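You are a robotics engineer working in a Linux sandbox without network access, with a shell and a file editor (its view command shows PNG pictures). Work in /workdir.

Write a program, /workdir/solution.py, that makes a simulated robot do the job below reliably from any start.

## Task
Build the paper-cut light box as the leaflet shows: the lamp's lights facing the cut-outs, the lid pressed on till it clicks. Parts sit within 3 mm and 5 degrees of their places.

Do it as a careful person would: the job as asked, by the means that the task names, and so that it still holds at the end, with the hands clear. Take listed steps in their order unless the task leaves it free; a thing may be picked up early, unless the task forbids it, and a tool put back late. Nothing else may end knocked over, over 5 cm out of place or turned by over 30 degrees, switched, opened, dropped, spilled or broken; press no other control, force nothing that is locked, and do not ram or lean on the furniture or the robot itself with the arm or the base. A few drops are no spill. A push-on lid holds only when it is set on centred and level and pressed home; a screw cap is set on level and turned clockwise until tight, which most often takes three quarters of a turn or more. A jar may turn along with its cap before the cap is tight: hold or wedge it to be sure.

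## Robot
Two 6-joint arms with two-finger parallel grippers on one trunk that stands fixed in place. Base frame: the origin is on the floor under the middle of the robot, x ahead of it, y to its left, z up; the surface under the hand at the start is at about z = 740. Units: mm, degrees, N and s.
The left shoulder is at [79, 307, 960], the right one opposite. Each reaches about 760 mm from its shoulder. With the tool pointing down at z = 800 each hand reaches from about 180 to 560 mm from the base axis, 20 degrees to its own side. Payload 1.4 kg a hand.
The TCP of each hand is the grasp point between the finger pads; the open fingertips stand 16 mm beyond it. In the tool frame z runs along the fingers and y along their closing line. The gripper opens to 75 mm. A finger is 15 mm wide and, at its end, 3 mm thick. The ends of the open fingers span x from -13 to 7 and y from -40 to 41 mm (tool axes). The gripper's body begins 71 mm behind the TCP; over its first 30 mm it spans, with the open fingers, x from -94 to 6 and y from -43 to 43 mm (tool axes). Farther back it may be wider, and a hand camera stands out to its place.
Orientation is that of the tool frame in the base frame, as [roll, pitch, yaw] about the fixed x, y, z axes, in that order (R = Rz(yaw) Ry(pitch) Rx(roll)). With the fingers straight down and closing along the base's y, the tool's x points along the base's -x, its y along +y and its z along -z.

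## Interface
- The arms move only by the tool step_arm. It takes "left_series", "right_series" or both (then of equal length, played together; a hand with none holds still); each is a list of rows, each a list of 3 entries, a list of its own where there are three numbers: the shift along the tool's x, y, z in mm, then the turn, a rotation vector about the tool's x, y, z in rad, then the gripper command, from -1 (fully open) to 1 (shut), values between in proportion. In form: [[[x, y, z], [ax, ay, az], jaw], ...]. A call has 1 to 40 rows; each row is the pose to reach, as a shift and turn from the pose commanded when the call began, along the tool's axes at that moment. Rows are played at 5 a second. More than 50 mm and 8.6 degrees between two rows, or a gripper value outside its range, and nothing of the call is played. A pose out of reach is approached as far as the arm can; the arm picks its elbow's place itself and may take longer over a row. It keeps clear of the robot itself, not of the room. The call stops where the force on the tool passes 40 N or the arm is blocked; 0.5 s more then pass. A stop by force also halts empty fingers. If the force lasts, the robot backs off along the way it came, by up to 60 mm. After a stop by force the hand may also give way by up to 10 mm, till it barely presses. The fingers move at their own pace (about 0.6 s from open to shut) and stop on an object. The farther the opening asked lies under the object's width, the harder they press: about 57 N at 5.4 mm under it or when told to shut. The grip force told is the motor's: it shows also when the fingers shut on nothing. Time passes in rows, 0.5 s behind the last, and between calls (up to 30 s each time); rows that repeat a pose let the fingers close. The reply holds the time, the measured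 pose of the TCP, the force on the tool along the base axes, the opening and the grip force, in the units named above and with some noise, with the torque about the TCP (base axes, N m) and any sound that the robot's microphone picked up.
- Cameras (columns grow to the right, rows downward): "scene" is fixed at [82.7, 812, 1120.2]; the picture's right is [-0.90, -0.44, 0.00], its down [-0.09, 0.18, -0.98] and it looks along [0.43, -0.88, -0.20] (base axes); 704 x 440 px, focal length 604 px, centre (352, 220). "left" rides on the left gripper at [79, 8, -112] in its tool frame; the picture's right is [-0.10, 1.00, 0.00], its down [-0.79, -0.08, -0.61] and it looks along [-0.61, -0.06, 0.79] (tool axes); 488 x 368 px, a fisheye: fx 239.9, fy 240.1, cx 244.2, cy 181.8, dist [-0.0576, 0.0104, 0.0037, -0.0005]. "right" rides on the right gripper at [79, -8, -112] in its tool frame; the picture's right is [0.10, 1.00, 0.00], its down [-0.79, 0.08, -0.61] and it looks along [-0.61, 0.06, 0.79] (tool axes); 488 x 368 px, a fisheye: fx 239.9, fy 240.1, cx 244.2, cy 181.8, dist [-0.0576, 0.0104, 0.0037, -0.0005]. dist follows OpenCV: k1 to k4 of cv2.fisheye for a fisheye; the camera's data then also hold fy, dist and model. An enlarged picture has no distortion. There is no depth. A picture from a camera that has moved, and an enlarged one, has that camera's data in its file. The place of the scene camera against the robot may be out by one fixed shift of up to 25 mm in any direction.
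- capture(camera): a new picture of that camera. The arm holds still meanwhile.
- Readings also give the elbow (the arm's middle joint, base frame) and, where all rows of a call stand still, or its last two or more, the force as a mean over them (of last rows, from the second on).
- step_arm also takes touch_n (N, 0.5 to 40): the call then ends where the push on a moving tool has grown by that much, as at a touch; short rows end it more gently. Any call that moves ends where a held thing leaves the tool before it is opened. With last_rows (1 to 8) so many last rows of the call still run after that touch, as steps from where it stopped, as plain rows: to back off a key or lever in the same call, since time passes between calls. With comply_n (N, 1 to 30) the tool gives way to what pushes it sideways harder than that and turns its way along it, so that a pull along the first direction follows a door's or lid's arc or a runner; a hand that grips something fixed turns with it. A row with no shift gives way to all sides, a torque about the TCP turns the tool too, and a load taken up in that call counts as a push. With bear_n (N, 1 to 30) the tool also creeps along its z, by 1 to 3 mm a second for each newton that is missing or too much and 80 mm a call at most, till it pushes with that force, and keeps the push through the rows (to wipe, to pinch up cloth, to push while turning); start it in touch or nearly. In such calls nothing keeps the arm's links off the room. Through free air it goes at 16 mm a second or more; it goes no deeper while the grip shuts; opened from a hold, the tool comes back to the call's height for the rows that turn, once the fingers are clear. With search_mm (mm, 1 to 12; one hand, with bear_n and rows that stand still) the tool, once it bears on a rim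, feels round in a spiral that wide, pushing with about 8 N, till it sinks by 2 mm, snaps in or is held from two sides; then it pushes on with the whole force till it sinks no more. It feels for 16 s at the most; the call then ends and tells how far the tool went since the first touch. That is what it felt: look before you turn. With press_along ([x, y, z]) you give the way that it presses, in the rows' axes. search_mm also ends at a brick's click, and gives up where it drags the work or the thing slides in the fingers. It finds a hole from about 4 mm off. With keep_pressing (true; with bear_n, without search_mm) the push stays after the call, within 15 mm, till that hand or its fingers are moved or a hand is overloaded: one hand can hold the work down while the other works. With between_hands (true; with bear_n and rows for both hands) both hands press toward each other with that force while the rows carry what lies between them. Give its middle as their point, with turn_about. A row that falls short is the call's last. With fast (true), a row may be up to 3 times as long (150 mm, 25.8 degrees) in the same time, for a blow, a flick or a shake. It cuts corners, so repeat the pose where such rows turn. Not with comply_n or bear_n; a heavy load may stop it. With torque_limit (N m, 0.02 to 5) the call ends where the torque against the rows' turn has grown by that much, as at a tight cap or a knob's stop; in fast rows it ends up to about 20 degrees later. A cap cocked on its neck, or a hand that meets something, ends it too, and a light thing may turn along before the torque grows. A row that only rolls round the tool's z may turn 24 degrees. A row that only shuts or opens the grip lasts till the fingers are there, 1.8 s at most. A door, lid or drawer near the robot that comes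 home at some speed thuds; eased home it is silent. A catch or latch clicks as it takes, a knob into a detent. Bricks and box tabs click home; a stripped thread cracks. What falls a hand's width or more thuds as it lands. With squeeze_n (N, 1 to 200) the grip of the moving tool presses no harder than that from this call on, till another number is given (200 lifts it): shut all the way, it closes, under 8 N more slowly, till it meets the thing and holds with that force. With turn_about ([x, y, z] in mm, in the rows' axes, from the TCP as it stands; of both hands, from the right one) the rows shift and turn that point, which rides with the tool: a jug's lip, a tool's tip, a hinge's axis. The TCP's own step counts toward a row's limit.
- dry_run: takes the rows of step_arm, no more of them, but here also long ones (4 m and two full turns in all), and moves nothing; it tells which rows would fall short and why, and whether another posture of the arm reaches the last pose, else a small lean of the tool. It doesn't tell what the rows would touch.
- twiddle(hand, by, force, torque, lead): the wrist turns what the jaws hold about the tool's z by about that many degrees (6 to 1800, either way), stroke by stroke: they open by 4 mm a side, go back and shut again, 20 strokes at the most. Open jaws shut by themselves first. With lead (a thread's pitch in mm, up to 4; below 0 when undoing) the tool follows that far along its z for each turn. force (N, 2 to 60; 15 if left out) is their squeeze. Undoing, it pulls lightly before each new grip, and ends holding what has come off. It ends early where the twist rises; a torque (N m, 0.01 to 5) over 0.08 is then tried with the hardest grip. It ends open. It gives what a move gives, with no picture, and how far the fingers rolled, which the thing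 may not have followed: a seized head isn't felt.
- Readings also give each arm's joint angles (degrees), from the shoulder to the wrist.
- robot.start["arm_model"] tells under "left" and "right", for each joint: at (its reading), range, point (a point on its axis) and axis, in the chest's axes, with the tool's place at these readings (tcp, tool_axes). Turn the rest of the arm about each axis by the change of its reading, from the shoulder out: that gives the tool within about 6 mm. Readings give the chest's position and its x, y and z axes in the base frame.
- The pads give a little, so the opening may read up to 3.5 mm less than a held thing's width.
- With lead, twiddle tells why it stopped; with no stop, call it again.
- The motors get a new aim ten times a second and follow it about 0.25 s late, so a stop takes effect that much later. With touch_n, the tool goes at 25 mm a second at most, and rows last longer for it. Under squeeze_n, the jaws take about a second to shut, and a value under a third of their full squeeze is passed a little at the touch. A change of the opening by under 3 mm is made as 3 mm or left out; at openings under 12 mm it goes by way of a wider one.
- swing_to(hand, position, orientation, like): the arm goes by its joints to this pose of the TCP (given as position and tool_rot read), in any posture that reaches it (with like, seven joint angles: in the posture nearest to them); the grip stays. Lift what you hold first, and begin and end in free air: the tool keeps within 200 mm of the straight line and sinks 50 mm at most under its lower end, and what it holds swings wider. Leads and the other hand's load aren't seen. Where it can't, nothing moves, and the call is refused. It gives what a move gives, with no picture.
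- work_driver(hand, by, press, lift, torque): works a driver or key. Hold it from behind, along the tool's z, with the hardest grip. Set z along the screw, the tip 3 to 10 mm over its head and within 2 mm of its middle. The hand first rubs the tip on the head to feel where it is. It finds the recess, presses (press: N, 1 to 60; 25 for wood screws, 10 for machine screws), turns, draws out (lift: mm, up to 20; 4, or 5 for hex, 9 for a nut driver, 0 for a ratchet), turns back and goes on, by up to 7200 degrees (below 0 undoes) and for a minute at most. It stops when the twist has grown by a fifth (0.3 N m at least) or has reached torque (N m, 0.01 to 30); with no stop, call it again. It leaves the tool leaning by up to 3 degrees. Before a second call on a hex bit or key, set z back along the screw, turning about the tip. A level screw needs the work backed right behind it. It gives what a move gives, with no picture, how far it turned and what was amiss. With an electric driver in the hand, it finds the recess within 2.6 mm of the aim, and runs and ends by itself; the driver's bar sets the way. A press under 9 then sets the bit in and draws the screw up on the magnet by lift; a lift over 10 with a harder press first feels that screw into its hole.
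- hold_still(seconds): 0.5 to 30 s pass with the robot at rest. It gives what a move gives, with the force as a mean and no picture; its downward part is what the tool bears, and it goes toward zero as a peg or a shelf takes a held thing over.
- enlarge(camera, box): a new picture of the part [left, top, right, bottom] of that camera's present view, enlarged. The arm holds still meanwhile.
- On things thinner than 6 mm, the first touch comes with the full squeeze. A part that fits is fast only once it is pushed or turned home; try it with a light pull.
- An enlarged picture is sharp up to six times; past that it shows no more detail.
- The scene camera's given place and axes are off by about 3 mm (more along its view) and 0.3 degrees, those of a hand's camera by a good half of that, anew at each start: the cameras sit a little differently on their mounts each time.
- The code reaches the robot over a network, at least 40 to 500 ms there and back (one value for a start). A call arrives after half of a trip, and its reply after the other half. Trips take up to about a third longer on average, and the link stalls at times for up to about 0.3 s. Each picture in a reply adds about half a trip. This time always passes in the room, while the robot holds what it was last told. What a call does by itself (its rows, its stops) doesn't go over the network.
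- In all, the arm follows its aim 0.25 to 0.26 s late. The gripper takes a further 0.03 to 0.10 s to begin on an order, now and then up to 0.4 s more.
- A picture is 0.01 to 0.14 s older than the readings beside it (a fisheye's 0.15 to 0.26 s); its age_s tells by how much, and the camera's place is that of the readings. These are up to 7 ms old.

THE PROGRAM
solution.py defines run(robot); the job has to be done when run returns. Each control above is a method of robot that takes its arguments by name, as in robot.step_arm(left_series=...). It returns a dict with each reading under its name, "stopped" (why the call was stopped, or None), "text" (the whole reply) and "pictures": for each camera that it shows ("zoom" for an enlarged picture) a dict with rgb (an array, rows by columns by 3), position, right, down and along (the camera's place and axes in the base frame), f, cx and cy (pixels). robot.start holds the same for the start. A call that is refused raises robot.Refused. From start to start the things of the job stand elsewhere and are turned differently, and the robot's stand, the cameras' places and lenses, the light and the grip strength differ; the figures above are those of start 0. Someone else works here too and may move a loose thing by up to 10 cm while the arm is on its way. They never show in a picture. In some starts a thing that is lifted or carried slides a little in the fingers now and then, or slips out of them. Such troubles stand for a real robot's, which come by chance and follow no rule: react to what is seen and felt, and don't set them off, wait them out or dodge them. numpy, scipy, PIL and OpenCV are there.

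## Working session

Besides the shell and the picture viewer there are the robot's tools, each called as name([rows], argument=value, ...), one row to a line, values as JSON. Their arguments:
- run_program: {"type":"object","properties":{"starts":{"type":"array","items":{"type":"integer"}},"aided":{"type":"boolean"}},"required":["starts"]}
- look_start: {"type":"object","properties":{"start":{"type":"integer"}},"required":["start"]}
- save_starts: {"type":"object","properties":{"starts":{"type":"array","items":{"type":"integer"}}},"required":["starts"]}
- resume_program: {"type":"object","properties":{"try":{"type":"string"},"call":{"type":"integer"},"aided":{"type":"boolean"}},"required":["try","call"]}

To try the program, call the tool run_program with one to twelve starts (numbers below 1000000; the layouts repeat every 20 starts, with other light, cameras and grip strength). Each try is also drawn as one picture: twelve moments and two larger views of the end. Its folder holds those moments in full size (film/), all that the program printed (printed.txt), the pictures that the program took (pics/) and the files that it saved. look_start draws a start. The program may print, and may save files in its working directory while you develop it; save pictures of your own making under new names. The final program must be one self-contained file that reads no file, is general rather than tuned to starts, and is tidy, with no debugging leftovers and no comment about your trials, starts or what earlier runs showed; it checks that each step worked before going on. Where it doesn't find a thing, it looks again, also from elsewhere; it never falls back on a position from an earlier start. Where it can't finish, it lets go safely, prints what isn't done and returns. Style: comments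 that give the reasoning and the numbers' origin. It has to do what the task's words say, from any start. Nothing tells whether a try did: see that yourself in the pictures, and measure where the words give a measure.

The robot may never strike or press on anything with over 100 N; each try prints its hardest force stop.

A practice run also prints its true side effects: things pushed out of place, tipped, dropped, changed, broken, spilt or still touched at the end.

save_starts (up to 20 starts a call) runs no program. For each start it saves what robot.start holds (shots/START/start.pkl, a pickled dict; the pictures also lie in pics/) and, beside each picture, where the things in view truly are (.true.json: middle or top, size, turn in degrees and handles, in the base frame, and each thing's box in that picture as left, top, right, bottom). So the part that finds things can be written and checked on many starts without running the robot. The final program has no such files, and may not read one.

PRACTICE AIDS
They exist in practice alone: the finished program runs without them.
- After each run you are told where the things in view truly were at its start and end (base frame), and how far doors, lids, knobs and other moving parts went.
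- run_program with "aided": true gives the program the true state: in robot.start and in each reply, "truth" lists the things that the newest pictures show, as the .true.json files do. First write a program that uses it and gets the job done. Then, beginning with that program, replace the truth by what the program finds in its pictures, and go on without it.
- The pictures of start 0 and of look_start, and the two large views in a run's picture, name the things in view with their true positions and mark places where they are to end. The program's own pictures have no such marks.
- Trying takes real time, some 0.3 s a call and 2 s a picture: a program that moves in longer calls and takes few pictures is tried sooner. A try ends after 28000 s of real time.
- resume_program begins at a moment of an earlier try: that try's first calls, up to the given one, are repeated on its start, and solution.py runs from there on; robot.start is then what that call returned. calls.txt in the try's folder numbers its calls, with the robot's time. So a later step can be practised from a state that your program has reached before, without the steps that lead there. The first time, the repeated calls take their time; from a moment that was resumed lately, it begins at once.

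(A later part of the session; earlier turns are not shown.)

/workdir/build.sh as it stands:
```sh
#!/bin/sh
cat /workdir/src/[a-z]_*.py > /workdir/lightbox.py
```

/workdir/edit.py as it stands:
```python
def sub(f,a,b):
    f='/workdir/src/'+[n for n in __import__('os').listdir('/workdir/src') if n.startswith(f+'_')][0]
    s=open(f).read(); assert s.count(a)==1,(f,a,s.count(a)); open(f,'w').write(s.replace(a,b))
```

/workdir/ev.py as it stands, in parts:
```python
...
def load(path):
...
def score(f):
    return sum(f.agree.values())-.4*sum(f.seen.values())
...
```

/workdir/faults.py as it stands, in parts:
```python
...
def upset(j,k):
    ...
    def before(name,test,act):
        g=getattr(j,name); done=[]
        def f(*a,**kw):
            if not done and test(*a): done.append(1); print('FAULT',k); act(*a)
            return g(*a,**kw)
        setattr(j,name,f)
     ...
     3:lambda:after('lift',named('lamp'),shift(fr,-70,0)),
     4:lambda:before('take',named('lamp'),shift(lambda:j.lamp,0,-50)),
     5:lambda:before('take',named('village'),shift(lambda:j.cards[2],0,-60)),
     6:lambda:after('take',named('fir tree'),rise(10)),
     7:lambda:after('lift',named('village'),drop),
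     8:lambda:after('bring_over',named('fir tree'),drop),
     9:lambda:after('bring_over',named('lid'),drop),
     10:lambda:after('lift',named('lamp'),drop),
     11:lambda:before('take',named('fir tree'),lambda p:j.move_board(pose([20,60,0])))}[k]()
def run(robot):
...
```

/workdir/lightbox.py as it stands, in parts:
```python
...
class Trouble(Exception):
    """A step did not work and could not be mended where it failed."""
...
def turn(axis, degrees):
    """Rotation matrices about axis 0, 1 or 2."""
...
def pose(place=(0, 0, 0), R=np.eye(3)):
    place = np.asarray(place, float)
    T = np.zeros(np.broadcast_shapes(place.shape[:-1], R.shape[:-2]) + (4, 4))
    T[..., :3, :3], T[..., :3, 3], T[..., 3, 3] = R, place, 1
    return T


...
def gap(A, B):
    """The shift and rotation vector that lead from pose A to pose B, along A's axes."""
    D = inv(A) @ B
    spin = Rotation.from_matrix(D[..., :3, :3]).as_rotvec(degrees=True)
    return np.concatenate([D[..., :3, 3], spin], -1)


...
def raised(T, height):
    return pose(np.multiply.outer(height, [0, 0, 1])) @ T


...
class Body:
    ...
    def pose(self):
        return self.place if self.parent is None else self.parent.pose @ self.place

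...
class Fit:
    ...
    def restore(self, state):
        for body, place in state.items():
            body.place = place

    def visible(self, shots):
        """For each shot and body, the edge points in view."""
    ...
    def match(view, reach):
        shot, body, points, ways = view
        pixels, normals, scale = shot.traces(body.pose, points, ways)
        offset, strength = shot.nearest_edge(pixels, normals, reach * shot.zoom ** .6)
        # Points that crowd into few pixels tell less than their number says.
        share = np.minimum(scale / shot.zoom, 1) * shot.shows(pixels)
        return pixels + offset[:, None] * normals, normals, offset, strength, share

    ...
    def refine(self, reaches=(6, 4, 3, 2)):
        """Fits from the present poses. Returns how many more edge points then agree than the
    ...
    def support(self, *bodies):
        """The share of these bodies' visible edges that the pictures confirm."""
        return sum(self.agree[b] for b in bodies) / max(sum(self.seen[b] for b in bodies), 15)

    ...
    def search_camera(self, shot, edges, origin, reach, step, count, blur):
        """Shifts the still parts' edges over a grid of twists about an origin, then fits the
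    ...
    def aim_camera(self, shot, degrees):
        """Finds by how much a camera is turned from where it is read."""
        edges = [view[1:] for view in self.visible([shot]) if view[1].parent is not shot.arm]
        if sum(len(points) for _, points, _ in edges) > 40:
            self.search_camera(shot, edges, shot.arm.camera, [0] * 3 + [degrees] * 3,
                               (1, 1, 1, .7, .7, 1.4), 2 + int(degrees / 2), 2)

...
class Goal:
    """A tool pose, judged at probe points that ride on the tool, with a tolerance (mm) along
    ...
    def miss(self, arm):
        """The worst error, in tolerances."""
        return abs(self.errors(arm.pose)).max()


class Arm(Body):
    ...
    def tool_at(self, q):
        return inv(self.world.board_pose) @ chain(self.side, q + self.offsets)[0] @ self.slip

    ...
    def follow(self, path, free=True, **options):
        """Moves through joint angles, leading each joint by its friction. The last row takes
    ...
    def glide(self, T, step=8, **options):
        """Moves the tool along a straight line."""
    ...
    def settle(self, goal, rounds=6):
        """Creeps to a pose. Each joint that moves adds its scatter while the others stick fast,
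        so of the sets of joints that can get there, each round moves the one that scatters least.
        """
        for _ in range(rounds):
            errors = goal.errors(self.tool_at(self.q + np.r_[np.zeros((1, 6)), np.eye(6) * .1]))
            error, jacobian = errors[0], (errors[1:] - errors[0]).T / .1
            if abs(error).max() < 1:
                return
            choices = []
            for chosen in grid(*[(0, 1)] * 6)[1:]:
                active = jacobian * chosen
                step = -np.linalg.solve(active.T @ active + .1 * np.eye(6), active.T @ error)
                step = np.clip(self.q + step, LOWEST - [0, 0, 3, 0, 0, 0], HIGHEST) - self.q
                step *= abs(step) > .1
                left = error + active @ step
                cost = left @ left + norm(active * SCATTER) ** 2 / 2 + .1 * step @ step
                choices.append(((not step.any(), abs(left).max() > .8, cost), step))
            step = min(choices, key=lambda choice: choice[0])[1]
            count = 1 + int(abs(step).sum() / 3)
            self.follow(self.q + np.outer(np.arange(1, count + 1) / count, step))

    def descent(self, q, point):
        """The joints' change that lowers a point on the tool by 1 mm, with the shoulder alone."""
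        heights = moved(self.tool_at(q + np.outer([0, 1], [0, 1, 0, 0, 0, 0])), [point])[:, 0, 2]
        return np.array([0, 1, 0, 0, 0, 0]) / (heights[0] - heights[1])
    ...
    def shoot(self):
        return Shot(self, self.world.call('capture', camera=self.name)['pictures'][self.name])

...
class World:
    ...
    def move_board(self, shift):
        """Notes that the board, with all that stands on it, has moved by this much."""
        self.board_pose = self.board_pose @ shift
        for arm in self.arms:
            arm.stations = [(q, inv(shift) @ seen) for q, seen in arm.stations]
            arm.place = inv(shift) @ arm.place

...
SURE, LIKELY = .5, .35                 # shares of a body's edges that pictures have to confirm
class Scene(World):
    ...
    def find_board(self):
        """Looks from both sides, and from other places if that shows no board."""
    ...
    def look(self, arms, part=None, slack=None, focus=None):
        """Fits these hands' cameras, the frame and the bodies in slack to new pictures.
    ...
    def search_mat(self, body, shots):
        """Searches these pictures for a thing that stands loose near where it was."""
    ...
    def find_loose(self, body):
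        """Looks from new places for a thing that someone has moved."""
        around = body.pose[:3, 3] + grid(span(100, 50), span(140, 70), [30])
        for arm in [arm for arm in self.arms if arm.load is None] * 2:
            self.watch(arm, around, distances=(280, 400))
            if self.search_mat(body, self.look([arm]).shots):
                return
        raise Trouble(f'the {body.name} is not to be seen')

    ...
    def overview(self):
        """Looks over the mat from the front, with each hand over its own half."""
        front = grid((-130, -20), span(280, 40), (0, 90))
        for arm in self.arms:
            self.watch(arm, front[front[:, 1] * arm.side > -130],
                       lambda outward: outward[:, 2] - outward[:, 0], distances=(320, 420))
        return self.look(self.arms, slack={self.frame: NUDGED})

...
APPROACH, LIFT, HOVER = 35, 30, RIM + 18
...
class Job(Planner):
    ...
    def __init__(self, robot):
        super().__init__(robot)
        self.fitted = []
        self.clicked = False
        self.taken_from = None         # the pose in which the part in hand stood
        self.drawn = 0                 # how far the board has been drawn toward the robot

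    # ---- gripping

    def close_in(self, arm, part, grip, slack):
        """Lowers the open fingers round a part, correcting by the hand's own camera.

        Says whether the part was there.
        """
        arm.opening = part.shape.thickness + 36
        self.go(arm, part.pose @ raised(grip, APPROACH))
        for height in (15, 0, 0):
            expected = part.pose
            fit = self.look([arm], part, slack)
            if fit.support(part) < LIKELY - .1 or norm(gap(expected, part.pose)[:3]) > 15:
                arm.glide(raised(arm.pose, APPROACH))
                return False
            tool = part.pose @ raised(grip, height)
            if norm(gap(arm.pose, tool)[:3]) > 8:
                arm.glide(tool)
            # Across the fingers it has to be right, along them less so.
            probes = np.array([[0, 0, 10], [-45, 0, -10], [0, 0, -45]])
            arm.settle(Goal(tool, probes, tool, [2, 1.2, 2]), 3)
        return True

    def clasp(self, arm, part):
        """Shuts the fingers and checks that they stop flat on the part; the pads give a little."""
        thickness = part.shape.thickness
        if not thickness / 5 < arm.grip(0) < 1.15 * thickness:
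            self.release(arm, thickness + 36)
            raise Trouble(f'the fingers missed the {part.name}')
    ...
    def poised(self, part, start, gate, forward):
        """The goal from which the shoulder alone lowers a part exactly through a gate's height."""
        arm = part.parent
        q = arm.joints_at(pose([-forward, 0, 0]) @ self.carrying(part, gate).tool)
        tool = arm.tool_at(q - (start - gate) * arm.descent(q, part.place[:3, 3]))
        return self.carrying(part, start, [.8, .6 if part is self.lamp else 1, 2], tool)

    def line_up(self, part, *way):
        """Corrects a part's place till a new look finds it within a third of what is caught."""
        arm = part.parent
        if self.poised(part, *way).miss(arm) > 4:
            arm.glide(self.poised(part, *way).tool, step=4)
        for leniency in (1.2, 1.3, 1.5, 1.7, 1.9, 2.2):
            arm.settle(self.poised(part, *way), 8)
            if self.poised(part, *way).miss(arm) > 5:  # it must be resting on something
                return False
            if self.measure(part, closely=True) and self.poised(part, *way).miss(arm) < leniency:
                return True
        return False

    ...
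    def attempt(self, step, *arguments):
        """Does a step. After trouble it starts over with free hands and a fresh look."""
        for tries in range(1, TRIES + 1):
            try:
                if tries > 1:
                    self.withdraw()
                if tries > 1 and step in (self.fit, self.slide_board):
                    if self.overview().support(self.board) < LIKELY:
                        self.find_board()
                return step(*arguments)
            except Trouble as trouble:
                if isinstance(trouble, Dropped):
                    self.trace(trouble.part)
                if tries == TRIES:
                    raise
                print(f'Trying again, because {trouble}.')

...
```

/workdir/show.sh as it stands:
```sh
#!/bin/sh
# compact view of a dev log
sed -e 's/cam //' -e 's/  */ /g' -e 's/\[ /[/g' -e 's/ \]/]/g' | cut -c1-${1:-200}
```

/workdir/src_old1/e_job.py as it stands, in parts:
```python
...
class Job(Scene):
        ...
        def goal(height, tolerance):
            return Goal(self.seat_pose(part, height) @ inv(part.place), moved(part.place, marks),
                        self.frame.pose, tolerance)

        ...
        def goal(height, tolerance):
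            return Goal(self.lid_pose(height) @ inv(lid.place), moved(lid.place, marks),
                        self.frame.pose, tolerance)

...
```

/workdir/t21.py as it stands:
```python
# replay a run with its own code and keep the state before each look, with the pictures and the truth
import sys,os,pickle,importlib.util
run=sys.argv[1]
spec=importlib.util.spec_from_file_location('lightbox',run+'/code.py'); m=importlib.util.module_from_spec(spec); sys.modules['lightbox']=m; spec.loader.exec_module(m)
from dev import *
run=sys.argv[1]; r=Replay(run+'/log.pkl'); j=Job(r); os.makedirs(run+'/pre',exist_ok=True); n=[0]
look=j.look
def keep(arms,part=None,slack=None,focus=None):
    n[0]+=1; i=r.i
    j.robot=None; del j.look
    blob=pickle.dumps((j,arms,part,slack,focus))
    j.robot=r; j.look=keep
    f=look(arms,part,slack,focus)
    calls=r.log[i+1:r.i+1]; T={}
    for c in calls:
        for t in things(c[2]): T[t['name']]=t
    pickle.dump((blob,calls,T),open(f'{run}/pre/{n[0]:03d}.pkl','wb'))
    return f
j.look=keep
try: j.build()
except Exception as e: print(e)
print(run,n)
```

```bash
cd /workdir && python - <<'EOF'
from edit import sub
sub('c','''        so of the sets of joints that can get there, each round moves the one that scatters least.
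        """
        for _ in range(rounds):
            errors = goal.errors(self.tool_at(self.q + np.r_[np.zeros((1, 6)), np.eye(6) * .1]))
            error, jacobian = errors[0], (errors[1:] - errors[0]).T / .1
            if abs(error).max() < 1:
                return
''','''        so of the sets of joints that can get there, each round moves the one that scatters least.

        Says whether the way was free: two rounds take a free hand to within five tolerances.
        """
        trail = self.trail.copy()
        for done in range(rounds):
            errors = goal.errors(self.tool_at(self.q + np.r_[np.zeros((1, 6)), np.eye(6) * .1]))
            error, jacobian = errors[0], (errors[1:] - errors[0]).T / .1
            if abs(error).max() < 1 or (done >= 2 and abs(error).max() > 5):
                break
''')
sub('c','''            self.follow(self.q + np.outer(np.arange(1, count + 1) / count, step))
''','''            self.follow(self.q + np.outer(np.arange(1, count + 1) / count, step))
        if goal.miss(self) > 5:        # what was taken for friction was something in the way
            self.trail = trail
        return goal.miss(self) <= 5
''')
sub('g','''            arm.settle(self.poised(part, *way), 8)
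            if self.poised(part, *way).miss(arm) > 5:  # it must be resting on something
                return False
''','''            if not arm.settle(self.poised(part, *way), 8):
                return False
''')
sub('g','''        for height in (15, 0, 0):
            expected = part.pose
            fit = self.look([arm], part, slack)
            if fit.support(part) < LIKELY - .1 or norm(gap(expected, part.pose)[:3]) > 15:
                arm.glide(raised(arm.pose, APPROACH))
                return False
            tool = part.pose @ raised(grip, height)
            if norm(gap(arm.pose, tool)[:3]) > 8:
                arm.glide(tool)
            # Across the fingers it has to be right, along them less so.
            probes = np.array([[0, 0, 10], [-45, 0, -10], [0, 0, -45]])
            arm.settle(Goal(tool, probes, tool, [2, 1.2, 2]), 3)
        return True
''','''        for height in (15, 0, 0):
            expected = np.array([part.pose, arm.pose])
            fit = self.look([arm], part, slack)
            part_off, hand_off = norm(gap(expected, [part.pose, arm.pose])[:, :3], axis=1)
            if fit.support(part) < LIKELY - .1 or part_off > 15:
                arm.glide(raised(arm.pose, APPROACH))
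                return False
            tool = part.pose @ raised(grip, height)
            located = fit.support(*self.bodies) > self.proof and hand_off < 25
            if located and norm(gap(arm.pose, tool)[:3]) > 8:
                arm.glide(tool)
            # Across the fingers it has to be right, along them less so.
            probes = np.array([[0, 0, 10], [-45, 0, -10], [0, 0, -45]])
            if not (located and arm.settle(Goal(tool, probes, tool, [2, 1.2, 2]), 3)):
                self.proof -= .04
                arm.glide(raised(arm.pose, APPROACH), free=False)
                raise Trouble(f'the {arm.name} hand is not where it should be')
        return True
''')
sub('g','''        self.drawn = 0                 # how far the board has been drawn toward the robot
''','''        self.drawn = 0                 # how far the board has been drawn toward the robot
        # The share of all edges that has to confirm a hand's place, more than chance would.
        # Dim or blurred pictures confirm fewer, so each doubt lowers it a little.
        self.proof = .46
''')
sub('g','''                    if self.overview().support(self.board) < LIKELY:
                        self.find_board()
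''','''                    if self.overview().support(self.board) < SURE:
                        self.find_board()
                        self.overview()
''')
sub('e','''            if self.search_mat(body, self.look([arm]).shots):
                return
''','''            fit = self.look([arm])
            if fit.support(self.board) > SURE and self.search_mat(body, fit.shots):
                return
''')
EOF
./build.sh; cat > t51.py <<'EOF'
# how far the hand is off at the first look before a grip
import re,glob,numpy as np
np.set_printoptions(precision=1,suppress=True,linewidth=200)
E=[]
for d in sorted(glob.glob('runs/02[012]_*')):
    key=None
    for l in open(d+'/dev.txt'):
        m=re.match(r'== (\w+).*tcp \[(.*)\]',l)
        if m: key=(m[1],np.array(m[2].split(),float)+[0,0,35])
        m=re.search(r'\] [lr] brd.*tcp \[(.*?)\]',l)
        if m and key: E.append((round(np.linalg.norm(np.array(m[1].split(),float)-key[1]),1),key[0],d[5:])); key=None
E.sort(reverse=True); print(len(E),E[:14],np.median([e[0] for e in E]))
EOF
python t51.py; grep -h "settle" runs/02[01]_*/dev.txt | awk '{split($2,a,"->"); if (a[2]>2) print}' | cut -c1-60 | head; grep -hE "\] [lr] brd" runs/02[01]_*/dev.txt | grep -v part | awk '{print $5}' | sort -n | head -20 | tr '\n' ' '
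```

```text
250 [(np.float64(14.5), 'fir', '022_start519'), (np.float64(14.2), 'snowman', '021_start404'), (np.float64(13.7), 'snowman', '020_start319'), (np.float64(12.1), 'fir', '020_start314'), (np.float64(11.9), 'lamp', '022_start508'), (np.float64(10.9), 'snowman', '022_start519'), (np.float64(10.8), 'fir', '021_start434'), (np.float64(10.7), 'snowman', '020_start311'), (np.float64(10.1), 'snowman', '021_start408'), (np.float64(10.1), 'snowman', '020_start314'), (np.float64(9.2), 'village', '022_start505'), (np.float64(9.0), 'mountain', '021_start405'), (np.float64(9.0), 'lid', '021_start408'), (np.float64(8.6), 'village', '022_start505')] 4.1
    settle 1.3->3.1 in 8 [[0.0, -0.6, -0.3, -0.9, -0.3, 0.0]
    settle 2.8->2.4 in 8 [[0.3, -0.2, -0.5, -0.6, -0.2, 0.3]
    settle 4.0->2.7 in 8 [[0.0, -0.8, 0.6, -1.1, -0.5, 0.1],
    settle 2.8->5.0 in 8 [[0.0, -0.7, -0.1, -1.5, 0.0, -0.4]
    settle 5.0->3.7 in 8 [[0.0, 0.0, -0.1, -1.0, -0.1, -0.1]
    settle 4.6->5.5 in 8 [[0.0, 0.4, -0.1, -0.3, -0.2, -0.1]
    settle 3.3->2.5 in 3 [[0.3, 0.4, -0.2, -0.1, 0.7, -0.2],
    settle 1.6->2.3 in 8 [[0.0, -0.8, -0.3, -1.0, 0.0, -0.2]
0.20 0.36 0.52 0.52 0.53 0.58 0.58 0.59 0.59 0.60 0.61 0.62 0.62 0.63 0.64 0.65 0.65 0.67 0.68 0.68 
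```

```bash
cd /workdir && for f in runs/02[012]_*/dev.txt; do awk -v f=$f '/^==/{k=$2} /settle/{split($2,a,"->"); if (a[2]+0>1.6) print f,k,$2,$4}' $f; done | grep -v -e start505 -e start519; cat > t52.py <<'EOF'
import re,glob,numpy as np,collections
C=collections.Counter()
for d in sorted(glob.glob('runs/02[01]_*')):
    for l in open(d+'/dev.txt'):
        m=re.search(r'settle (\S+)->(\S+) in (\d+)',l)
        if m: C[int(m[3])]+=1
print(sorted(C.items()))
EOF
python t52.py
```

```text
runs/020_start309/dev.txt lamp 1.3->3.1 8
runs/020_start310/dev.txt lamp 2.8->2.4 8
runs/020_start313/dev.txt lid 2.1->1.9 8
runs/020_start316/dev.txt lamp 4.0->2.7 8
runs/020_start316/dev.txt lamp 3.6->1.7 8
runs/020_start316/dev.txt lamp 2.5->2.0 8
runs/020_start316/dev.txt lamp 3.9->2.0 8
runs/020_start316/dev.txt lamp 2.8->5.0 8
runs/020_start316/dev.txt lamp 5.0->3.7 8
runs/020_start316/dev.txt lamp 4.6->5.5 8
runs/021_start404/dev.txt slide 3.3->2.5 3
runs/021_start404/dev.txt village 3.3->1.9 3
runs/021_start404/dev.txt lid 2.0->1.9 8
runs/021_start414/dev.txt lamp 1.6->2.3 8
runs/022_start507/dev.txt lamp 2.3->1.8 8
runs/022_start512/dev.txt lamp 3.8->3.0 8
runs/022_start512/dev.txt lid 5.7->5.7 8
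runs/022_start512/dev.txt lid 4.7->4.5 8
runs/022_start512/dev.txt lid 8.4->3.0 8
[(0, 416), (1, 252), (2, 113), (3, 59), (4, 20), (5, 14), (6, 15), (7, 12), (8, 33)]
```

```bash
cd /workdir && python - <<'EOF'
s=open('faults.py').read()
s=s.replace("""j.move_board(pose([20,60,0])))}[k]()""","""j.move_board(pose([20,60,0]))),
     12:lambda:before('take',named('village'),lambda p:j.move_board(pose([-15,-40,0]))),
     13:lambda:before('take',named('lid'),lambda p:j.move_board(pose([-30,50,0],turn(2,4))))}.get(k,lambda:0)()""")
open('faults.py','w').write(s)
EOF
rm -f locks/*; echo '[11,12,13]+list(range(20,29))' > faultlist; cp faults.py solution.py; (python dry.py 0 2>&1 | tail -8 > /tmp/d0.txt &); python dry.py 1 2>&1 | tail -8; sleep 25; cat /tmp/d0.txt; awk 'length>100{print FILENAME": "FNR}' lightbox.py
```

```text
(420, -25) fitted 7 calls 118 no route 0 17s
(520, 75) fitted 7 calls 182 no route 0 17s
(370, -25) fitted 7 calls 118 no route 0 13s
(370, 75) fitted 7 calls 120 no route 0 15s
(370, 25) fitted 7 calls 122 no route 0 17s
(420, 125) fitted 7 calls 119 no route 0 13s
(470, 25) fitted 7 calls 173 no route 0 14s
(470, -75) fitted 7 calls 170 no route 0 16s
(420, 75) fitted 7 calls 120 no route 0 14s
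(470, 75) fitted 7 calls 173 no route 0 15s
(520, 25) fitted 7 calls 183 no route 0 14s
(420, 25) fitted 7 calls 122 no route 0 12s
(320, -25) fitted 7 calls 125 no route 0 13s
(520, -75) fitted 7 calls 180 no route 0 24s
(370, -75) fitted 7 calls 118 no route 0 16s
```

run_program(starts=[619,612,609,600,615,620,635,614,604,603,610,616], aided=true)

```text
start 619: the program ran to its end; ended at 979 s after 332 calls; force stops 0; side effects: none; picture: runs/023_start619/film.png
truly, at the start (base frame, mm): snowman cut-out middle [390.0, -300.0, 798.0], turned -90.0 degrees; fir tree cut-out middle [280.0, 150.0, 798.0], turned -90.0 degrees; village cut-out middle [280.0, -300.0, 798.0], turned -90.0 degrees; mountain cut-out middle [470.0, 150.0, 798.0], turned -90.0 degrees; night sky cut-out middle [375.0, 150.0, 798.0], turned -90.0 degrees; battery lamp panel middle [485.0, -300.0, 797.0], turned -90.0 degrees; light box lid middle [275.0, -119.0, 767.0], turned -98.0 degrees; light box frame middle [430.0, -75.0, 806.0], turned -90.0 degrees; light box board middle [370.0, -75.0, 753.0], turned -90.0 degrees
truly, at the end (base frame, mm): snowman cut-out middle [395.0, -74.0, 806.0], turned -90.0 degrees; fir tree cut-out middle [408.0, -75.0, 806.0], turned -90.0 degrees; village cut-out middle [421.0, -75.0, 806.0], turned -90.0 degrees; light box lid middle [430.0, -75.0, 877.0], turned -90.0 degrees
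FAULT 11
Trying again, because the left hand is not where it should be.
Trying again, because the lid slipped out of the fingers.
END time 1781 calls 332
fails 0 big 0

start 612: the program ran to its end; ended at 1016 s after 360 calls; force stops 0; side effects: none; picture: runs/023_start612/film.png
truly, at the start (base frame, mm): snowman cut-out middle [390.0, -250.0, 798.0], turned -90.0 degrees; fir tree cut-out middle [280.0, 200.0, 798.0], turned -90.0 degrees; village cut-out middle [280.0, -250.0, 798.0], turned -90.0 degrees; mountain cut-out middle [470.0, 200.0, 798.0], turned -90.0 degrees; night sky cut-out middle [375.0, 200.0, 798.0], turned -90.0 degrees; battery lamp panel middle [485.0, -250.0, 797.0], turned -90.0 degrees; light box lid middle [296.0, 29.0, 767.0], turned -76.0 degrees; light box frame middle [430.0, -25.0, 806.0], turned -90.0 degrees; light box board middle [370.0, -25.0, 753.0], turned -90.0 degrees
truly, at the end (base frame, mm): snowman cut-out middle [395.0, -25.0, 806.0], turned -90.0 degrees; fir tree cut-out middle [408.0, -25.0, 806.0], turned -90.0 degrees; village cut-out middle [421.0, -25.0, 806.0], turned -90.0 degrees; light box lid middle [430.0, -25.0, 877.0], turned -90.0 degrees
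FAULT 13
Trying again, because the lid is not seen where it stood.
END time 1989 calls 360
fails 5 big 1

start 609: the program ran to its end; ended at 1151 s after 350 calls; force stops 0; side effects: none; picture: runs/023_start609/film.png
truly, at the start (base frame, mm): snowman cut-out middle [390.0, -200.0, 798.0], turned -90.0 degrees; fir tree cut-out middle [280.0, 250.0, 798.0], turned -90.0 degrees; village cut-out middle [280.0, -200.0, 798.0], turned -90.0 degrees; mountain cut-out middle [470.0, 250.0, 798.0], turned -90.0 degrees; night sky cut-out middle [375.0, 250.0, 798.0], turned -90.0 degrees; battery lamp panel middle [485.0, -200.0, 797.0], turned -90.0 degrees; light box lid middle [290.0, 25.0, 767.0], turned -90.0 degrees; light box frame middle [430.0, 25.0, 806.0], turned -90.0 degrees; light box board middle [370.0, 25.0, 753.0], turned -90.0 degrees
truly, at the end (base frame, mm): snowman cut-out middle [395.0, 26.0, 806.0], turned -90.0 degrees; fir tree cut-out middle [408.0, 25.0, 806.0], turned -90.0 degrees; village cut-out middle [421.0, 25.0, 806.0], turned -90.0 degrees; mountain cut-out middle [434.0, 25.0, 806.0], turned -90.0 degrees; light box lid middle [430.0, 25.0, 877.0], turned -90.0 degrees
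FAULT 12
Trying again, because the right hand is not where it should be.
Trying again, because the right hand is not where it should be.
END time 2090 calls 350
fails 1 big 5

start 600: the program ran to its end; ended at 1090 s after 389 calls; force stops 0; side effects: none; picture: runs/023_start600/film.png
truly, at the start (base frame, mm): snowman cut-out middle [490.0, -300.0, 798.0], turned -90.0 degrees; fir tree cut-out middle [380.0, 150.0, 798.0], turned -90.0 degrees; village cut-out middle [380.0, -300.0, 798.0], turned -90.0 degrees; mountain cut-out middle [570.0, 150.0, 798.0], turned -90.0 degrees; night sky cut-out middle [475.0, 150.0, 798.0], turned -90.0 degrees; battery lamp panel middle [585.0, -300.0, 797.0], turned -90.0 degrees; light box lid middle [384.0, -117.0, 767.0], turned 53.0 degrees
truly, at the end (base frame, mm): snowman cut-out middle [485.0, -74.0, 806.0], turned -89.0 degrees; fir tree cut-out middle [497.0, -74.0, 806.0], turned -90.0 degrees; village cut-out middle [510.0, -74.0, 806.0], turned -89.0 degrees; light box lid middle [519.0, -74.0, 877.0], turned 91.0 degrees
END time 2087 calls 389
fails 0 big 8

start 615: the program ran to its end; ended at 1146 s after 465 calls; force stops 0; side effects: none; picture: runs/023_start615/film.png
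truly, at the start (base frame, mm): snowman cut-out middle [540.0, -300.0, 798.0], turned -90.0 degrees; fir tree cut-out middle [430.0, 150.0, 798.0], turned -90.0 degrees; village cut-out middle [430.0, -300.0, 798.0], turned -90.0 degrees; mountain cut-out middle [620.0, 150.0, 798.0], turned -90.0 degrees; night sky cut-out middle [525.0, 150.0, 798.0], turned -90.0 degrees; battery lamp panel middle [635.0, -300.0, 797.0], turned -90.0 degrees; light box lid middle [410.0, -50.0, 767.0], turned -103.0 degrees
truly, at the end (base frame, mm): snowman cut-out middle [530.0, -75.0, 806.0], turned -90.0 degrees; fir tree cut-out middle [544.0, -76.0, 806.0], turned -90.0 degrees; village cut-out middle [556.0, -76.0, 806.0], turned -90.0 degrees; mountain cut-out middle [569.0, -76.0, 806.0], turned -90.0 degrees; light box lid middle [565.0, -76.0, 877.0], turned -90.0 degrees
END time 2251 calls 465
fails 3 big 3

start 620: the program ran to its end; ended at 1134 s after 416 calls; force stops 0; side effects: none; picture: runs/023_start620/film.png
truly, at the start (base frame, mm): snowman cut-out middle [490.0, -300.0, 798.0], turned -90.0 degrees; fir tree cut-out middle [380.0, 150.0, 798.0], turned -90.0 degrees; village cut-out middle [380.0, -300.0, 798.0], turned -90.0 degrees; mountain cut-out middle [570.0, 150.0, 798.0], turned -90.0 degrees; night sky cut-out middle [475.0, 150.0, 798.0], turned -90.0 degrees; battery lamp panel middle [585.0, -300.0, 797.0], turned -90.0 degrees; light box lid middle [384.0, -117.0, 767.0], turned 53.0 degrees; light box board middle [470.0, -75.0, 753.0], turned -90.0 degrees; light box frame middle [530.0, -75.0, 806.0], turned -90.0 degrees
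truly, at the end (base frame, mm): snowman cut-out middle [480.0, -73.0, 806.0], turned -90.0 degrees; fir tree cut-out middle [493.0, -73.0, 806.0], turned -90.0 degrees; village cut-out middle [506.0, -73.0, 806.0], turned -90.0 degrees; light box lid middle [515.0, -73.0, 877.0], turned 90.0 degrees
Trying again, because the right hand is not where it should be.
END time 2195 calls 416
fails 0 big 6

start 635: the program ran to its end; ended at 1202 s after 434 calls; force stops 0; side effects: none; picture: runs/023_start635/film.png
truly, at the start (base frame, mm): snowman cut-out middle [540.0, -300.0, 798.0], turned -90.0 degrees; fir tree cut-out middle [430.0, 150.0, 798.0], turned -90.0 degrees; village cut-out middle [430.0, -300.0, 798.0], turned -90.0 degrees; mountain cut-out middle [620.0, 150.0, 798.0], turned -90.0 degrees; night sky cut-out middle [525.0, 150.0, 798.0], turned -90.0 degrees; battery lamp panel middle [635.0, -300.0, 797.0], turned -90.0 degrees; light box lid middle [410.0, -50.0, 767.0], turned -103.0 degrees
truly, at the end (base frame, mm): snowman cut-out middle [530.0, -80.0, 806.0], turned -89.0 degrees; fir tree cut-out middle [543.0, -78.0, 806.0], turned -89.0 degrees; village cut-out middle [556.0, -78.0, 806.0], turned -89.0 degrees; mountain cut-out middle [569.0, -79.0, 806.0], turned -89.0 degrees; light box lid middle [565.0, -79.0, 877.0], turned -89.0 degrees
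Trying again, because the holders are not to be seen.
END time 2226 calls 434
fails 1 big 2

start 614: the program ran to its end; ended at 1123 s after 400 calls; force stops 0; side effects: none; picture: runs/023_start614/film.png
truly, at the start (base frame, mm): snowman cut-out middle [440.0, -100.0, 798.0], turned -90.0 degrees; fir tree cut-out middle [330.0, 350.0, 798.0], turned -90.0 degrees; village cut-out middle [330.0, -100.0, 798.0], turned -90.0 degrees; mountain cut-out middle [520.0, 350.0, 798.0], turned -90.0 degrees; night sky cut-out middle [425.0, 350.0, 798.0], turned -90.0 degrees; battery lamp panel middle [535.0, -100.0, 797.0], turned -90.0 degrees; light box lid middle [299.0, 163.0, 767.0], turned -83.0 degrees
truly, at the end (base frame, mm): snowman cut-out middle [427.0, 125.0, 806.0], turned -91.0 degrees; fir tree cut-out middle [439.0, 125.0, 806.0], turned -91.0 degrees; light box lid middle [462.0, 124.0, 877.0], turned -90.0 degrees
END time 2077 calls 400
fails 0 big 0

start 604: the program ran to its end; ended at 1248 s after 432 calls; force stops 0; side effects: none; picture: runs/023_start604/film.png
truly, at the start (base frame, mm): snowman cut-out middle [490.0, -150.0, 798.0], turned -90.0 degrees; fir tree cut-out middle [380.0, 300.0, 798.0], turned -90.0 degrees; village cut-out middle [380.0, -150.0, 798.0], turned -90.0 degrees; mountain cut-out middle [570.0, 300.0, 798.0], turned -90.0 degrees; night sky cut-out middle [475.0, 300.0, 798.0], turned -90.0 degrees; battery lamp panel middle [585.0, -150.0, 797.0], turned -90.0 degrees; light box lid middle [378.0, 145.0, 767.0], turned -176.0 degrees; light box board middle [470.0, 75.0, 753.0], turned -90.0 degrees; light box frame middle [530.0, 75.0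, 806.0], turned -90.0 degrees
truly, at the end (base frame, mm): snowman cut-out middle [479.0, 74.0, 806.0], turned -90.0 degrees; fir tree cut-out middle [492.0, 74.0, 806.0], turned -90.0 degrees; village cut-out middle [505.0, 74.0, 806.0], turned -90.0 degrees; mountain cut-out middle [518.0, 74.0, 806.0], turned -90.0 degrees; light box lid middle [514.0, 74.0, 877.0], turned -90.0 degrees
Trying again, because the right hand is not where it should be.
END time 2255 calls 432
fails 0 big 5

start 603: the program ran to its end; ended at 1309 s after 515 calls; force stops 0; side effects: none; picture: runs/023_start603/film.png
truly, at the start (base frame, mm): snowman cut-out middle [540.0, -150.0, 798.0], turned -90.0 degrees; fir tree cut-out middle [430.0, 300.0, 798.0], turned -90.0 degrees; village cut-out middle [430.0, -150.0, 798.0], turned -90.0 degrees; mountain cut-out middle [620.0, 300.0, 798.0], turned -90.0 degrees; night sky cut-out middle [525.0, 300.0, 798.0], turned -90.0 degrees; battery lamp panel middle [635.0, -150.0, 797.0], turned -90.0 degrees; light box lid middle [450.0, 84.0, 767.0], turned 75.0 degrees; light box board middle [520.0, 75.0, 753.0], turned -90.0 degrees; light box frame middle [580.0, 75.0, 806.0], turned -90.0 degrees
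truly, at the end (base frame, mm): snowman cut-out middle [527.0, 74.0, 806.0], turned -89.0 degrees; fir tree cut-out middle [539.0, 75.0, 806.0], turned -89.0 degrees; village cut-out middle [552.0, 75.0, 806.0], turned -89.0 degrees; mountain cut-out middle [565.0, 75.0, 806.0], turned -89.0 degrees; light box lid middle [561.0, 75.0, 877.0], turned 90.0 degrees
Trying again, because the right hand is not where it should be.
END time 2431 calls 515
fails 1 big 7

start 610: the program ran to its end; ended at 898 s after 324 calls; force stops 0; side effects: none; picture: runs/023_start610/film.png
truly, at the start (base frame, mm): snowman cut-out middle [340.0, -250.0, 798.0], turned -90.0 degrees; fir tree cut-out middle [230.0, 200.0, 798.0], turned -90.0 degrees; village cut-out middle [230.0, -250.0, 798.0], turned -90.0 degrees; mountain cut-out middle [420.0, 200.0, 798.0], turned -90.0 degrees; night sky cut-out middle [325.0, 200.0, 798.0], turned -90.0 degrees; battery lamp panel middle [435.0, -250.0, 797.0], turned -90.0 degrees; light box lid middle [240.0, -25.0, 767.0], turned -90.0 degrees; light box frame middle [380.0, -25.0, 806.0], turned -90.0 degrees; light box board middle [320.0, -25.0, 753.0], turned -90.0 degrees; light box leaflet middle [630.0, -91.0, 873.0], turned -86.0 degrees
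truly, at the end (base frame, mm): snowman cut-out middle [345.0, -26.0, 806.0], turned -89.0 degrees; fir tree cut-out middle [358.0, -26.0, 806.0], turned -89.0 degrees; village cut-out middle [371.0, -26.0, 806.0], turned -89.0 degrees; mountain cut-out middle [384.0, -25.0, 806.0], turned -89.0 degrees; light box lid middle [380.0, -26.0, 877.0], turned -89.0 degrees
END time 1918 calls 324
fails 0 big 2

start 616: the program ran to its end; ended at 1183 s after 471 calls; force stops 0; side effects: none; picture: runs/023_start616/film.png
truly, at the start (base frame, mm): snowman cut-out middle [490.0, -200.0, 798.0], turned -90.0 degrees; fir tree cut-out middle [380.0, 250.0, 798.0], turned -90.0 degrees; village cut-out middle [380.0, -200.0, 798.0], turned -90.0 degrees; mountain cut-out middle [570.0, 250.0, 798.0], turned -90.0 degrees; night sky cut-out middle [475.0, 250.0, 798.0], turned -90.0 degrees; battery lamp panel middle [585.0, -200.0, 797.0], turned -90.0 degrees; light box lid middle [374.0, 33.0, 767.0], turned -80.0 degrees
truly, at the end (base frame, mm): snowman cut-out middle [480.0, 25.0, 806.0], turned -89.0 degrees; fir tree cut-out middle [493.0, 25.0, 806.0], turned -89.0 degrees; village cut-out middle [506.0, 25.0, 806.0], turned -89.0 degrees; light box lid middle [515.0, 25.0, 877.0], turned -89.0 degrees
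Trying again, because the right hand is not where it should be.
END time 2204 calls 471
fails 0 big 2
```

```bash
cd /workdir; for s in 620 604 603 616 635; do echo "--- $s"; grep -B7 -A3 "Trying" runs/023_start$s/dev.txt | ./show.sh 120; done; for s in 615 603; do echo "--- $s"; grep -B4 -A1 FAIL runs/023_start$s/dev.txt | sed -e 's/ th .*ERR/ ERR/' | ./show.sh 150; done
```

```text
--- 620
 [5 c20] r brd 0.71 frm 0.87 [60.5 -1. -0.1] anc [255]
 settle 0.5->0.5 in 0 
 [6 c22] r brd 0.61 frm 0.45 [60.5 -1. -0.1] anc [175]
 settle 0.9->0.9 in 0 
 search frame 0.00
 search board 0.36
 [7 c24] r brd 0.36 frm 0.00 [60.5 -1. -0.1] anc [99]
Trying again, because the right hand is not where it should be.
 grip left 60 -> 60.4 c26
 [8 c35] lr brd 0.80 frm 0.65 [60. -1.3 -0.] anc [726, 594]
== slide to 64 c35
--- 604
 [5 c21] r brd 0.64 frm 0.88 [60.7 -0.7 0.1] anc [217]
 settle 0.3->0.3 in 0 
 search board 0.42
 [6 c23] r brd 0.42 frm 0.39 [60.7 -0.7 0.1] anc [178]
 settle 1.1->0.8 in 1 
 search frame 0.00
 [7 c26] r brd 0.56 frm 0.00 [60.7 -0.7 0.1] anc [109]
Trying again, because the right hand is not where it should be.
 grip left 60 -> 60.4 c28
 [8 c37] lr brd 0.80 frm 0.67 [60.4 -0.7 0.2] anc [679, 623]
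== slide to 57 c37
--- 603
 settle 0.5->0.5 in 0 
 grip left 0 -> 22.4 c16
 [5 c19] r brd 0.61 frm 0.83 [61. -0.4 0.2] anc [206]
 settle 0.4->0.4 in 0 
 search frame 0.34
 search board 0.40
 [6 c21] r brd 0.40 frm 0.34 [61. -0.4 0.2] anc [154]
Trying again, because the right hand is not where it should be.
 grip left 60 -> 60.5 c23
 [7 c32] lr brd 0.82 frm 0.60 [60. -0.4 0.3] anc [682, 533]
== slide to 122 c32
--- 616
 settle 1.0->1.0 in 0 
 grip left 0 -> 22.6 c16
 search frame 0.15
 [5 c19] r brd 0.62 frm 0.15 [60.3 0. 0.] anc [239]
 settle 1.0->0.5 in 1 
 search frame 0.00
 [6 c22] r brd 0.57 frm 0.00 [60.3 0. 0.] anc [151]
Trying again, because the right hand is not where it should be.
 grip left 60 -> 60.5 c24
 [7 c33] lr brd 0.83 frm 0.68 [59.8 -0.4 0.1] anc [647, 790]
== slide to 62 c33
--- 635
 mat lid True [-109.7 24.7 0. 0. -0. -12.4]
board [521.08 -85.57 747.86 0.11 -0. -1.23] [('snowman', array([20., -225.])), ('fir tree', array([-90., 225.])), ('vill
== slide to 116 c8
 search frame 0.00
 search board 0.11
 [2 c11] l brd 0.12 frm 0.00 [60.5 -0.6 0.] anc [112]
 FAIL close_in
Trying again, because the holders are not to be seen.
 [3 c19] lr brd 0.85 frm 0.70 [60.1 -0.4 0.1] anc [688, 741]
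== slide to 116 c19
 [4 c21] l brd 0.61 frm 0.78 [60.1 -0.5 0.1] anc [252]
--- 615
 grip left 0 -> 1.0 c220
 [45 c228] lr brd 0.69 frm 0.78 [60.9 0.8 -0.3] anc [341, 790] part 0.69/408 seat [1. 4.7 136.1 0. -0.6 -0.1] ERR [-0.6 0.1 1.1]
 settle 0.6->0.6 in 0 
 [46 c233] lr brd 0.75 frm 0.74 [60.1 -0.2 -0.] anc [384, 766] part 0.72/421 seat [3. -1. 119.6 -0.7 -1.2 0.2] ERR [-0.1 -0.8 0.6]
 FAIL dip
 dip [2.7 -0.9 106. -0.5 0.1 0.2] c238
--
 settle 4.3->0.7 in 1 
 [67 c347] lr brd 0.78 frm 0.71 [60.4 0.1 -0.1] anc [432, 477] part 0.79/609 seat [1.3 0.1 120.1 -0.2 -1. -0.1] ERR [-0.1 -0.8 0.1]
 dip [-0.2 0.6 113.8 -0.5 -0.3 0.] c351
 [68 c353] lr brd 0.79 frm 0.70 [60.4 -1.2 -0.2] anc [137, 220] part 0.85/286 seat [0.5 -0. 115.5 -0.1 -0.2 0.3] ERR [0.4 -1. 1.5]
 FAIL press_lid
 [69 c359] lr brd 0.83 frm 0.71 [60.1 -0.6 -0.1] anc [571, 479] part 0.77/592 seat [1.5 0.7 138.2 -0.1 -0.9 0.3] ERR [-0.8 -0.2 1.2]
--
 settle 1.5->0.8 in 7 
 [72 c385] lr brd 0.81 frm 0.74 [60.2 0.2 -0.1] anc [449, 481] part 0.74/594 seat [1.2 0.5 122.3 0.1 -1. 0.3] ERR [-0.2 -0.5 0.3]
 dip [0.2 -0.7 114. -0.4 0.1 0.2] c389
 [73 c391] lr brd 0.80 frm 0.71 [60.5 -1.7 -0.2] anc [121, 218] part 0.86/284 seat [0.3 0.4 114.9 -0.4 0.6 0.5] ERR [0.5 0.6 0.9]
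 FAIL press_lid
 [74 c397] lr brd 0.76 frm 0.71 [60.2 -1.1 -0.1] anc [530, 471] part 0.77/552 seat [1.9 0.8 137.4 -0. -0.4 0.4] ERR [-0.2 -0.2 0.4]
--- 603
 settle 4.0->0.8 in 3 
 [65 c346] lr brd 0.85 frm 0.82 [59.5 1.1 0.2] anc [810, 293] part 0.73/680 seat [0.7 -0.1 112.3 -0.3 -0.7 0.2] ERR [1.3 -0.4 0.3]
 dip [-0.8 -0.2 106.2 -0.4 -0.1 0.3] c351
 [66 c354] lr brd 0.80 frm 0.73 [60.9 1.9 0.7] anc [422, 146] part 0.67/309 seat [-0.5 0.3 102.1 3.1 -0.1 0.8] ERR [1.8 0.3 -1.]
 FAIL slide_down
 search lamp 0.46
```

```bash
cd /workdir && python - <<'EOF'
import cv2,numpy as np
L=[('620',7),('604',7),('603',6),('616',6),('635',2),('635',4)]
ims=[cv2.imread(f'runs/023_start{s}/fits/{n:03d}.jpg')[:368] for s,n in L]
cv2.imwrite('/tmp/v.png',np.vstack([np.hstack(ims[:3]),np.hstack(ims[3:])]))
EOF
grep -A14 "FAIL slide_down" runs/023_start603/dev.txt | sed -e 's/ th .*tcp/ tcp/' | ./show.sh 190
```

```text
 FAIL slide_down
 search lamp 0.46
 [67 c361] lr brd 0.82 frm 0.81 [60.9 0.6 0.7] anc [973, 259] part 0.71/664 seat [-4.2 0.1 131.7 0.1 0.4 1.] tcp [-2. -19.8 95.6] n [-0.1 -0.1] w 14.3 ERR [0.3 -1.2 0.7]
 settle 2.1->0.9 in 1 
 [68 c367] lr brd 0.82 frm 0.79 [60.8 0.7 0.8] anc [958, 257] part 0.74/656 seat [-1.2 0.3 120.9 0. -0.5 0.2] tcp [-1.6 -21.1 95.8] n [-0.2 -0.2] w 14.3 ERR [0.6 -0.9 0.9]
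 settle 1.3->0.8 in 1 
 [69 c372] lr brd 0.82 frm 0.80 [60.8 0.6 0.8] anc [963, 256] part 0.75/656 seat [-0.3 0.6 121.4 0.1 -0.8 0.3] tcp [-1.6 -20.9 95.8] n [-0.2 -0.2] w 14.3 ERR [0.2 -0.6 1.4]
 dip [-1.6 0.3 111.7 -0.4 0.1 0.4] c373
 settle 3.6->0.6 in 2 
 [70 c379] lr brd 0.76 frm 0.78 [60.9 0.4 0.6] anc [953, 279] part 0.73/686 seat [2.2 -1.1 111.6 -0.8 -0.6 -0.5] tcp [-2.5 -18.1 96.3] n [0.5 -0.8] w 14.3 ERR [1. -0.6 0.6]
 settle 2.6->1.4 in 8 [[0.1, -0.5, -0.2, -1.2, -1.2, 0.2], [0.4, 1.3, 0.9, 1.0, 1.5, 0.7]]
 [71 c391] lr brd 0.75 frm 0.78 [61.1 0.3 0.6] anc [952, 277] part 0.73/685 seat [1.5 -0.2 112.5 -0.6 -0.6 -0.2] tcp [-2.5 -17.5 96.1] n [0.4 -0.8] w 14.3 ERR [0.2 0. 0.5]
 dip [1.7 -0.7 102.5 -0.9 0.1 -0.2] c394
 [72 c397] lr brd 0.83 frm 0.72 [61.2 0.4 0.8] anc [574, 152] part 0.72/231 seat [2. -0.4 81.4 0.4 -0.1 -0.1] tcp [-2.3 -21.1 96.9] n [-0. -0.8] w 14.3 ERR [1.2 -0.8 0.4]
 [73 c400] lr brd 0.84 frm 0.80 [61.2 0.6 0.9] anc [567, 59] part 0.73/107 seat [3.4 -2.3 36.3 -0.6 -0.8 -0.6] tcp [-2.1 -19.2 96.8] n [-0.6 -0.5] w 14.3 ERR [2. -1.8 -1.7]
```

View /tmp/v.png

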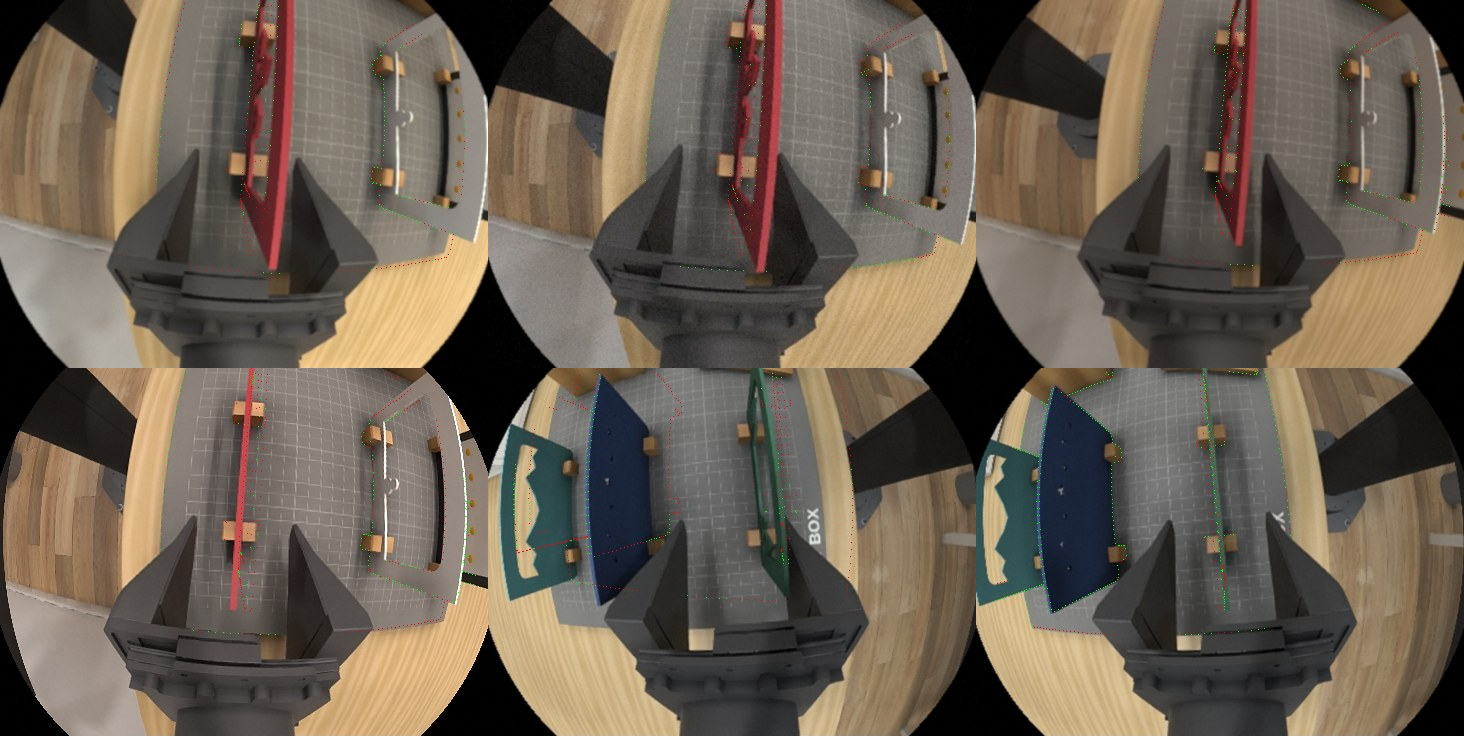

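```bash
cd /workdir && sed -e 's/    n\[0\]+=1; i=r.i/    n[0]+=1; i=r.i\n    if len(sys.argv)>2 and n[0]>int(sys.argv[2]): raise EOFError("enough")/' -i t21.py && (python t21.py runs/023_start635 5 & python t21.py runs/021_start404 6; wait; python t21.py runs/023_start620 8 & python t21.py runs/023_start604 8; wait) && cat > t53.py <<'EOF'
from ev import *
for arg in sys.argv[1:]:
    s,n=arg.split(':'); j,arms,part,slack,focus,T=load(f'runs/{s[:3]}_start{s[3:]}/pre/{int(n):03d}.pkl')
    arm=arms[0]; P=arm.pose; shot=arm.shoot()
    f=Fit(j,[shot],{arm:HAND_SLACK}); f.refine(); f.restore(f.expected); f.aim_camera(shot,7 if len(arm.stations)<3 else 4)
    print(arg,'aim',round(f.support(*j.bodies),2),round(score(f)),gap(P,arm.pose).round(1))
    for reach,step,count,blur in ((30,3,6,3),(28,4,6,3),(28,4,10,4)):
        f.restore(f.expected); t=time.time()
        edges=[v[1:] for v in f.visible([shot]) if v[1].parent is not arm]
        f.search_camera(shot,edges,arm.pose,[reach]*3+[0]*3,[step]*6,count,blur)
        print('   shift',reach,step,blur,round(f.support(*j.bodies),2),round(score(f)),gap(P,arm.pose).round(1),f'{time.time()-t:.1f}s')
EOF
python t53.py 023635:2 021404:2 021404:4 023620:7 023604:7
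```

```text
Trying again, because the holders are not to be seen.
enough
runs/023_start635 [6]
Trying again, because the holders are not to be seen.
enough
runs/021_start404 [7]
Trying again, because the right hand is not where it should be.
enough
runs/023_start620 [9]
Trying again, because the right hand is not where it should be.
enough
runs/023_start604 [9]
023635:2 aim 0.23 -77 [ -8.5 -17.9 -11.9   9.1  -4.6  -1.1]
   shift 30 3 3 0.76 181 [  8.  -24.   -3.3  -2.6   0.9  -1.3] 0.8s
   shift 28 4 3 0.76 182 [  8.  -24.   -3.3  -2.6   0.9  -1.3] 0.4s
   shift 28 4 4 0.76 183 [  8.  -24.   -3.3  -2.6   0.9  -1.3] 0.9s
021404:2 aim 0.42 12 [  6.4 -16.3   1.7   6.5   0.6   4.1]
   shift 30 3 3 0.79 225 [  7.6 -17.8  -1.5   0.1   0.6   0.2] 0.8s
   shift 28 4 3 0.67 158 [  8.1 -16.8  -1.4   0.6   0.4   0.3] 0.4s
   shift 28 4 4 0.67 159 [  8.1 -16.8  -1.4   0.6   0.4   0.3] 0.8s
021404:4 aim 0.67 116 [ 2.9 -4.5 -0.7  0.7 -0.1 -0. ]
   shift 30 3 3 0.84 194 [ 2.5 -5.9 -0.8 -0.2  0.2 -0.5] 0.9s
   shift 28 4 3 0.67 118 [ 2.9 -4.6 -0.8  0.7 -0.  -0.1] 0.4s
   shift 28 4 4 0.84 194 [ 2.5 -5.9 -0.8 -0.2  0.2 -0.5] 0.9s
023620:7 aim 0.35 -13 [-1.  -0.3 -1.2  0.2  0.1 -0. ]
   shift 30 3 3 0.48 21 [-6.1 -3.6  8.1  0.2 -0.8  0.6] 0.8s
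   shift 28 4 3 0.43 9 [-4.1 -3.   5.4 -0.5 -0.7  0.2] 0.3s
   shift 28 4 4 0.5 24 [-6.  -3.6  8.4  0.2 -0.6  0.7] 0.8s
023604:7 aim 0.36 -10 [ 1.  -0.3 -2.2 -0.2 -0.7 -0.2]
   shift 30 3 3 0.53 32 [-4.9 -4.   9.4  0.3 -0.6  0.7] 0.9s
   shift 28 4 3 0.52 31 [-4.9 -4.   9.4  0.4 -0.6  0.7] 0.3s
   shift 28 4 4 0.52 32 [-4.9 -4.   9.4  0.3 -0.6  0.7] 0.8s
```

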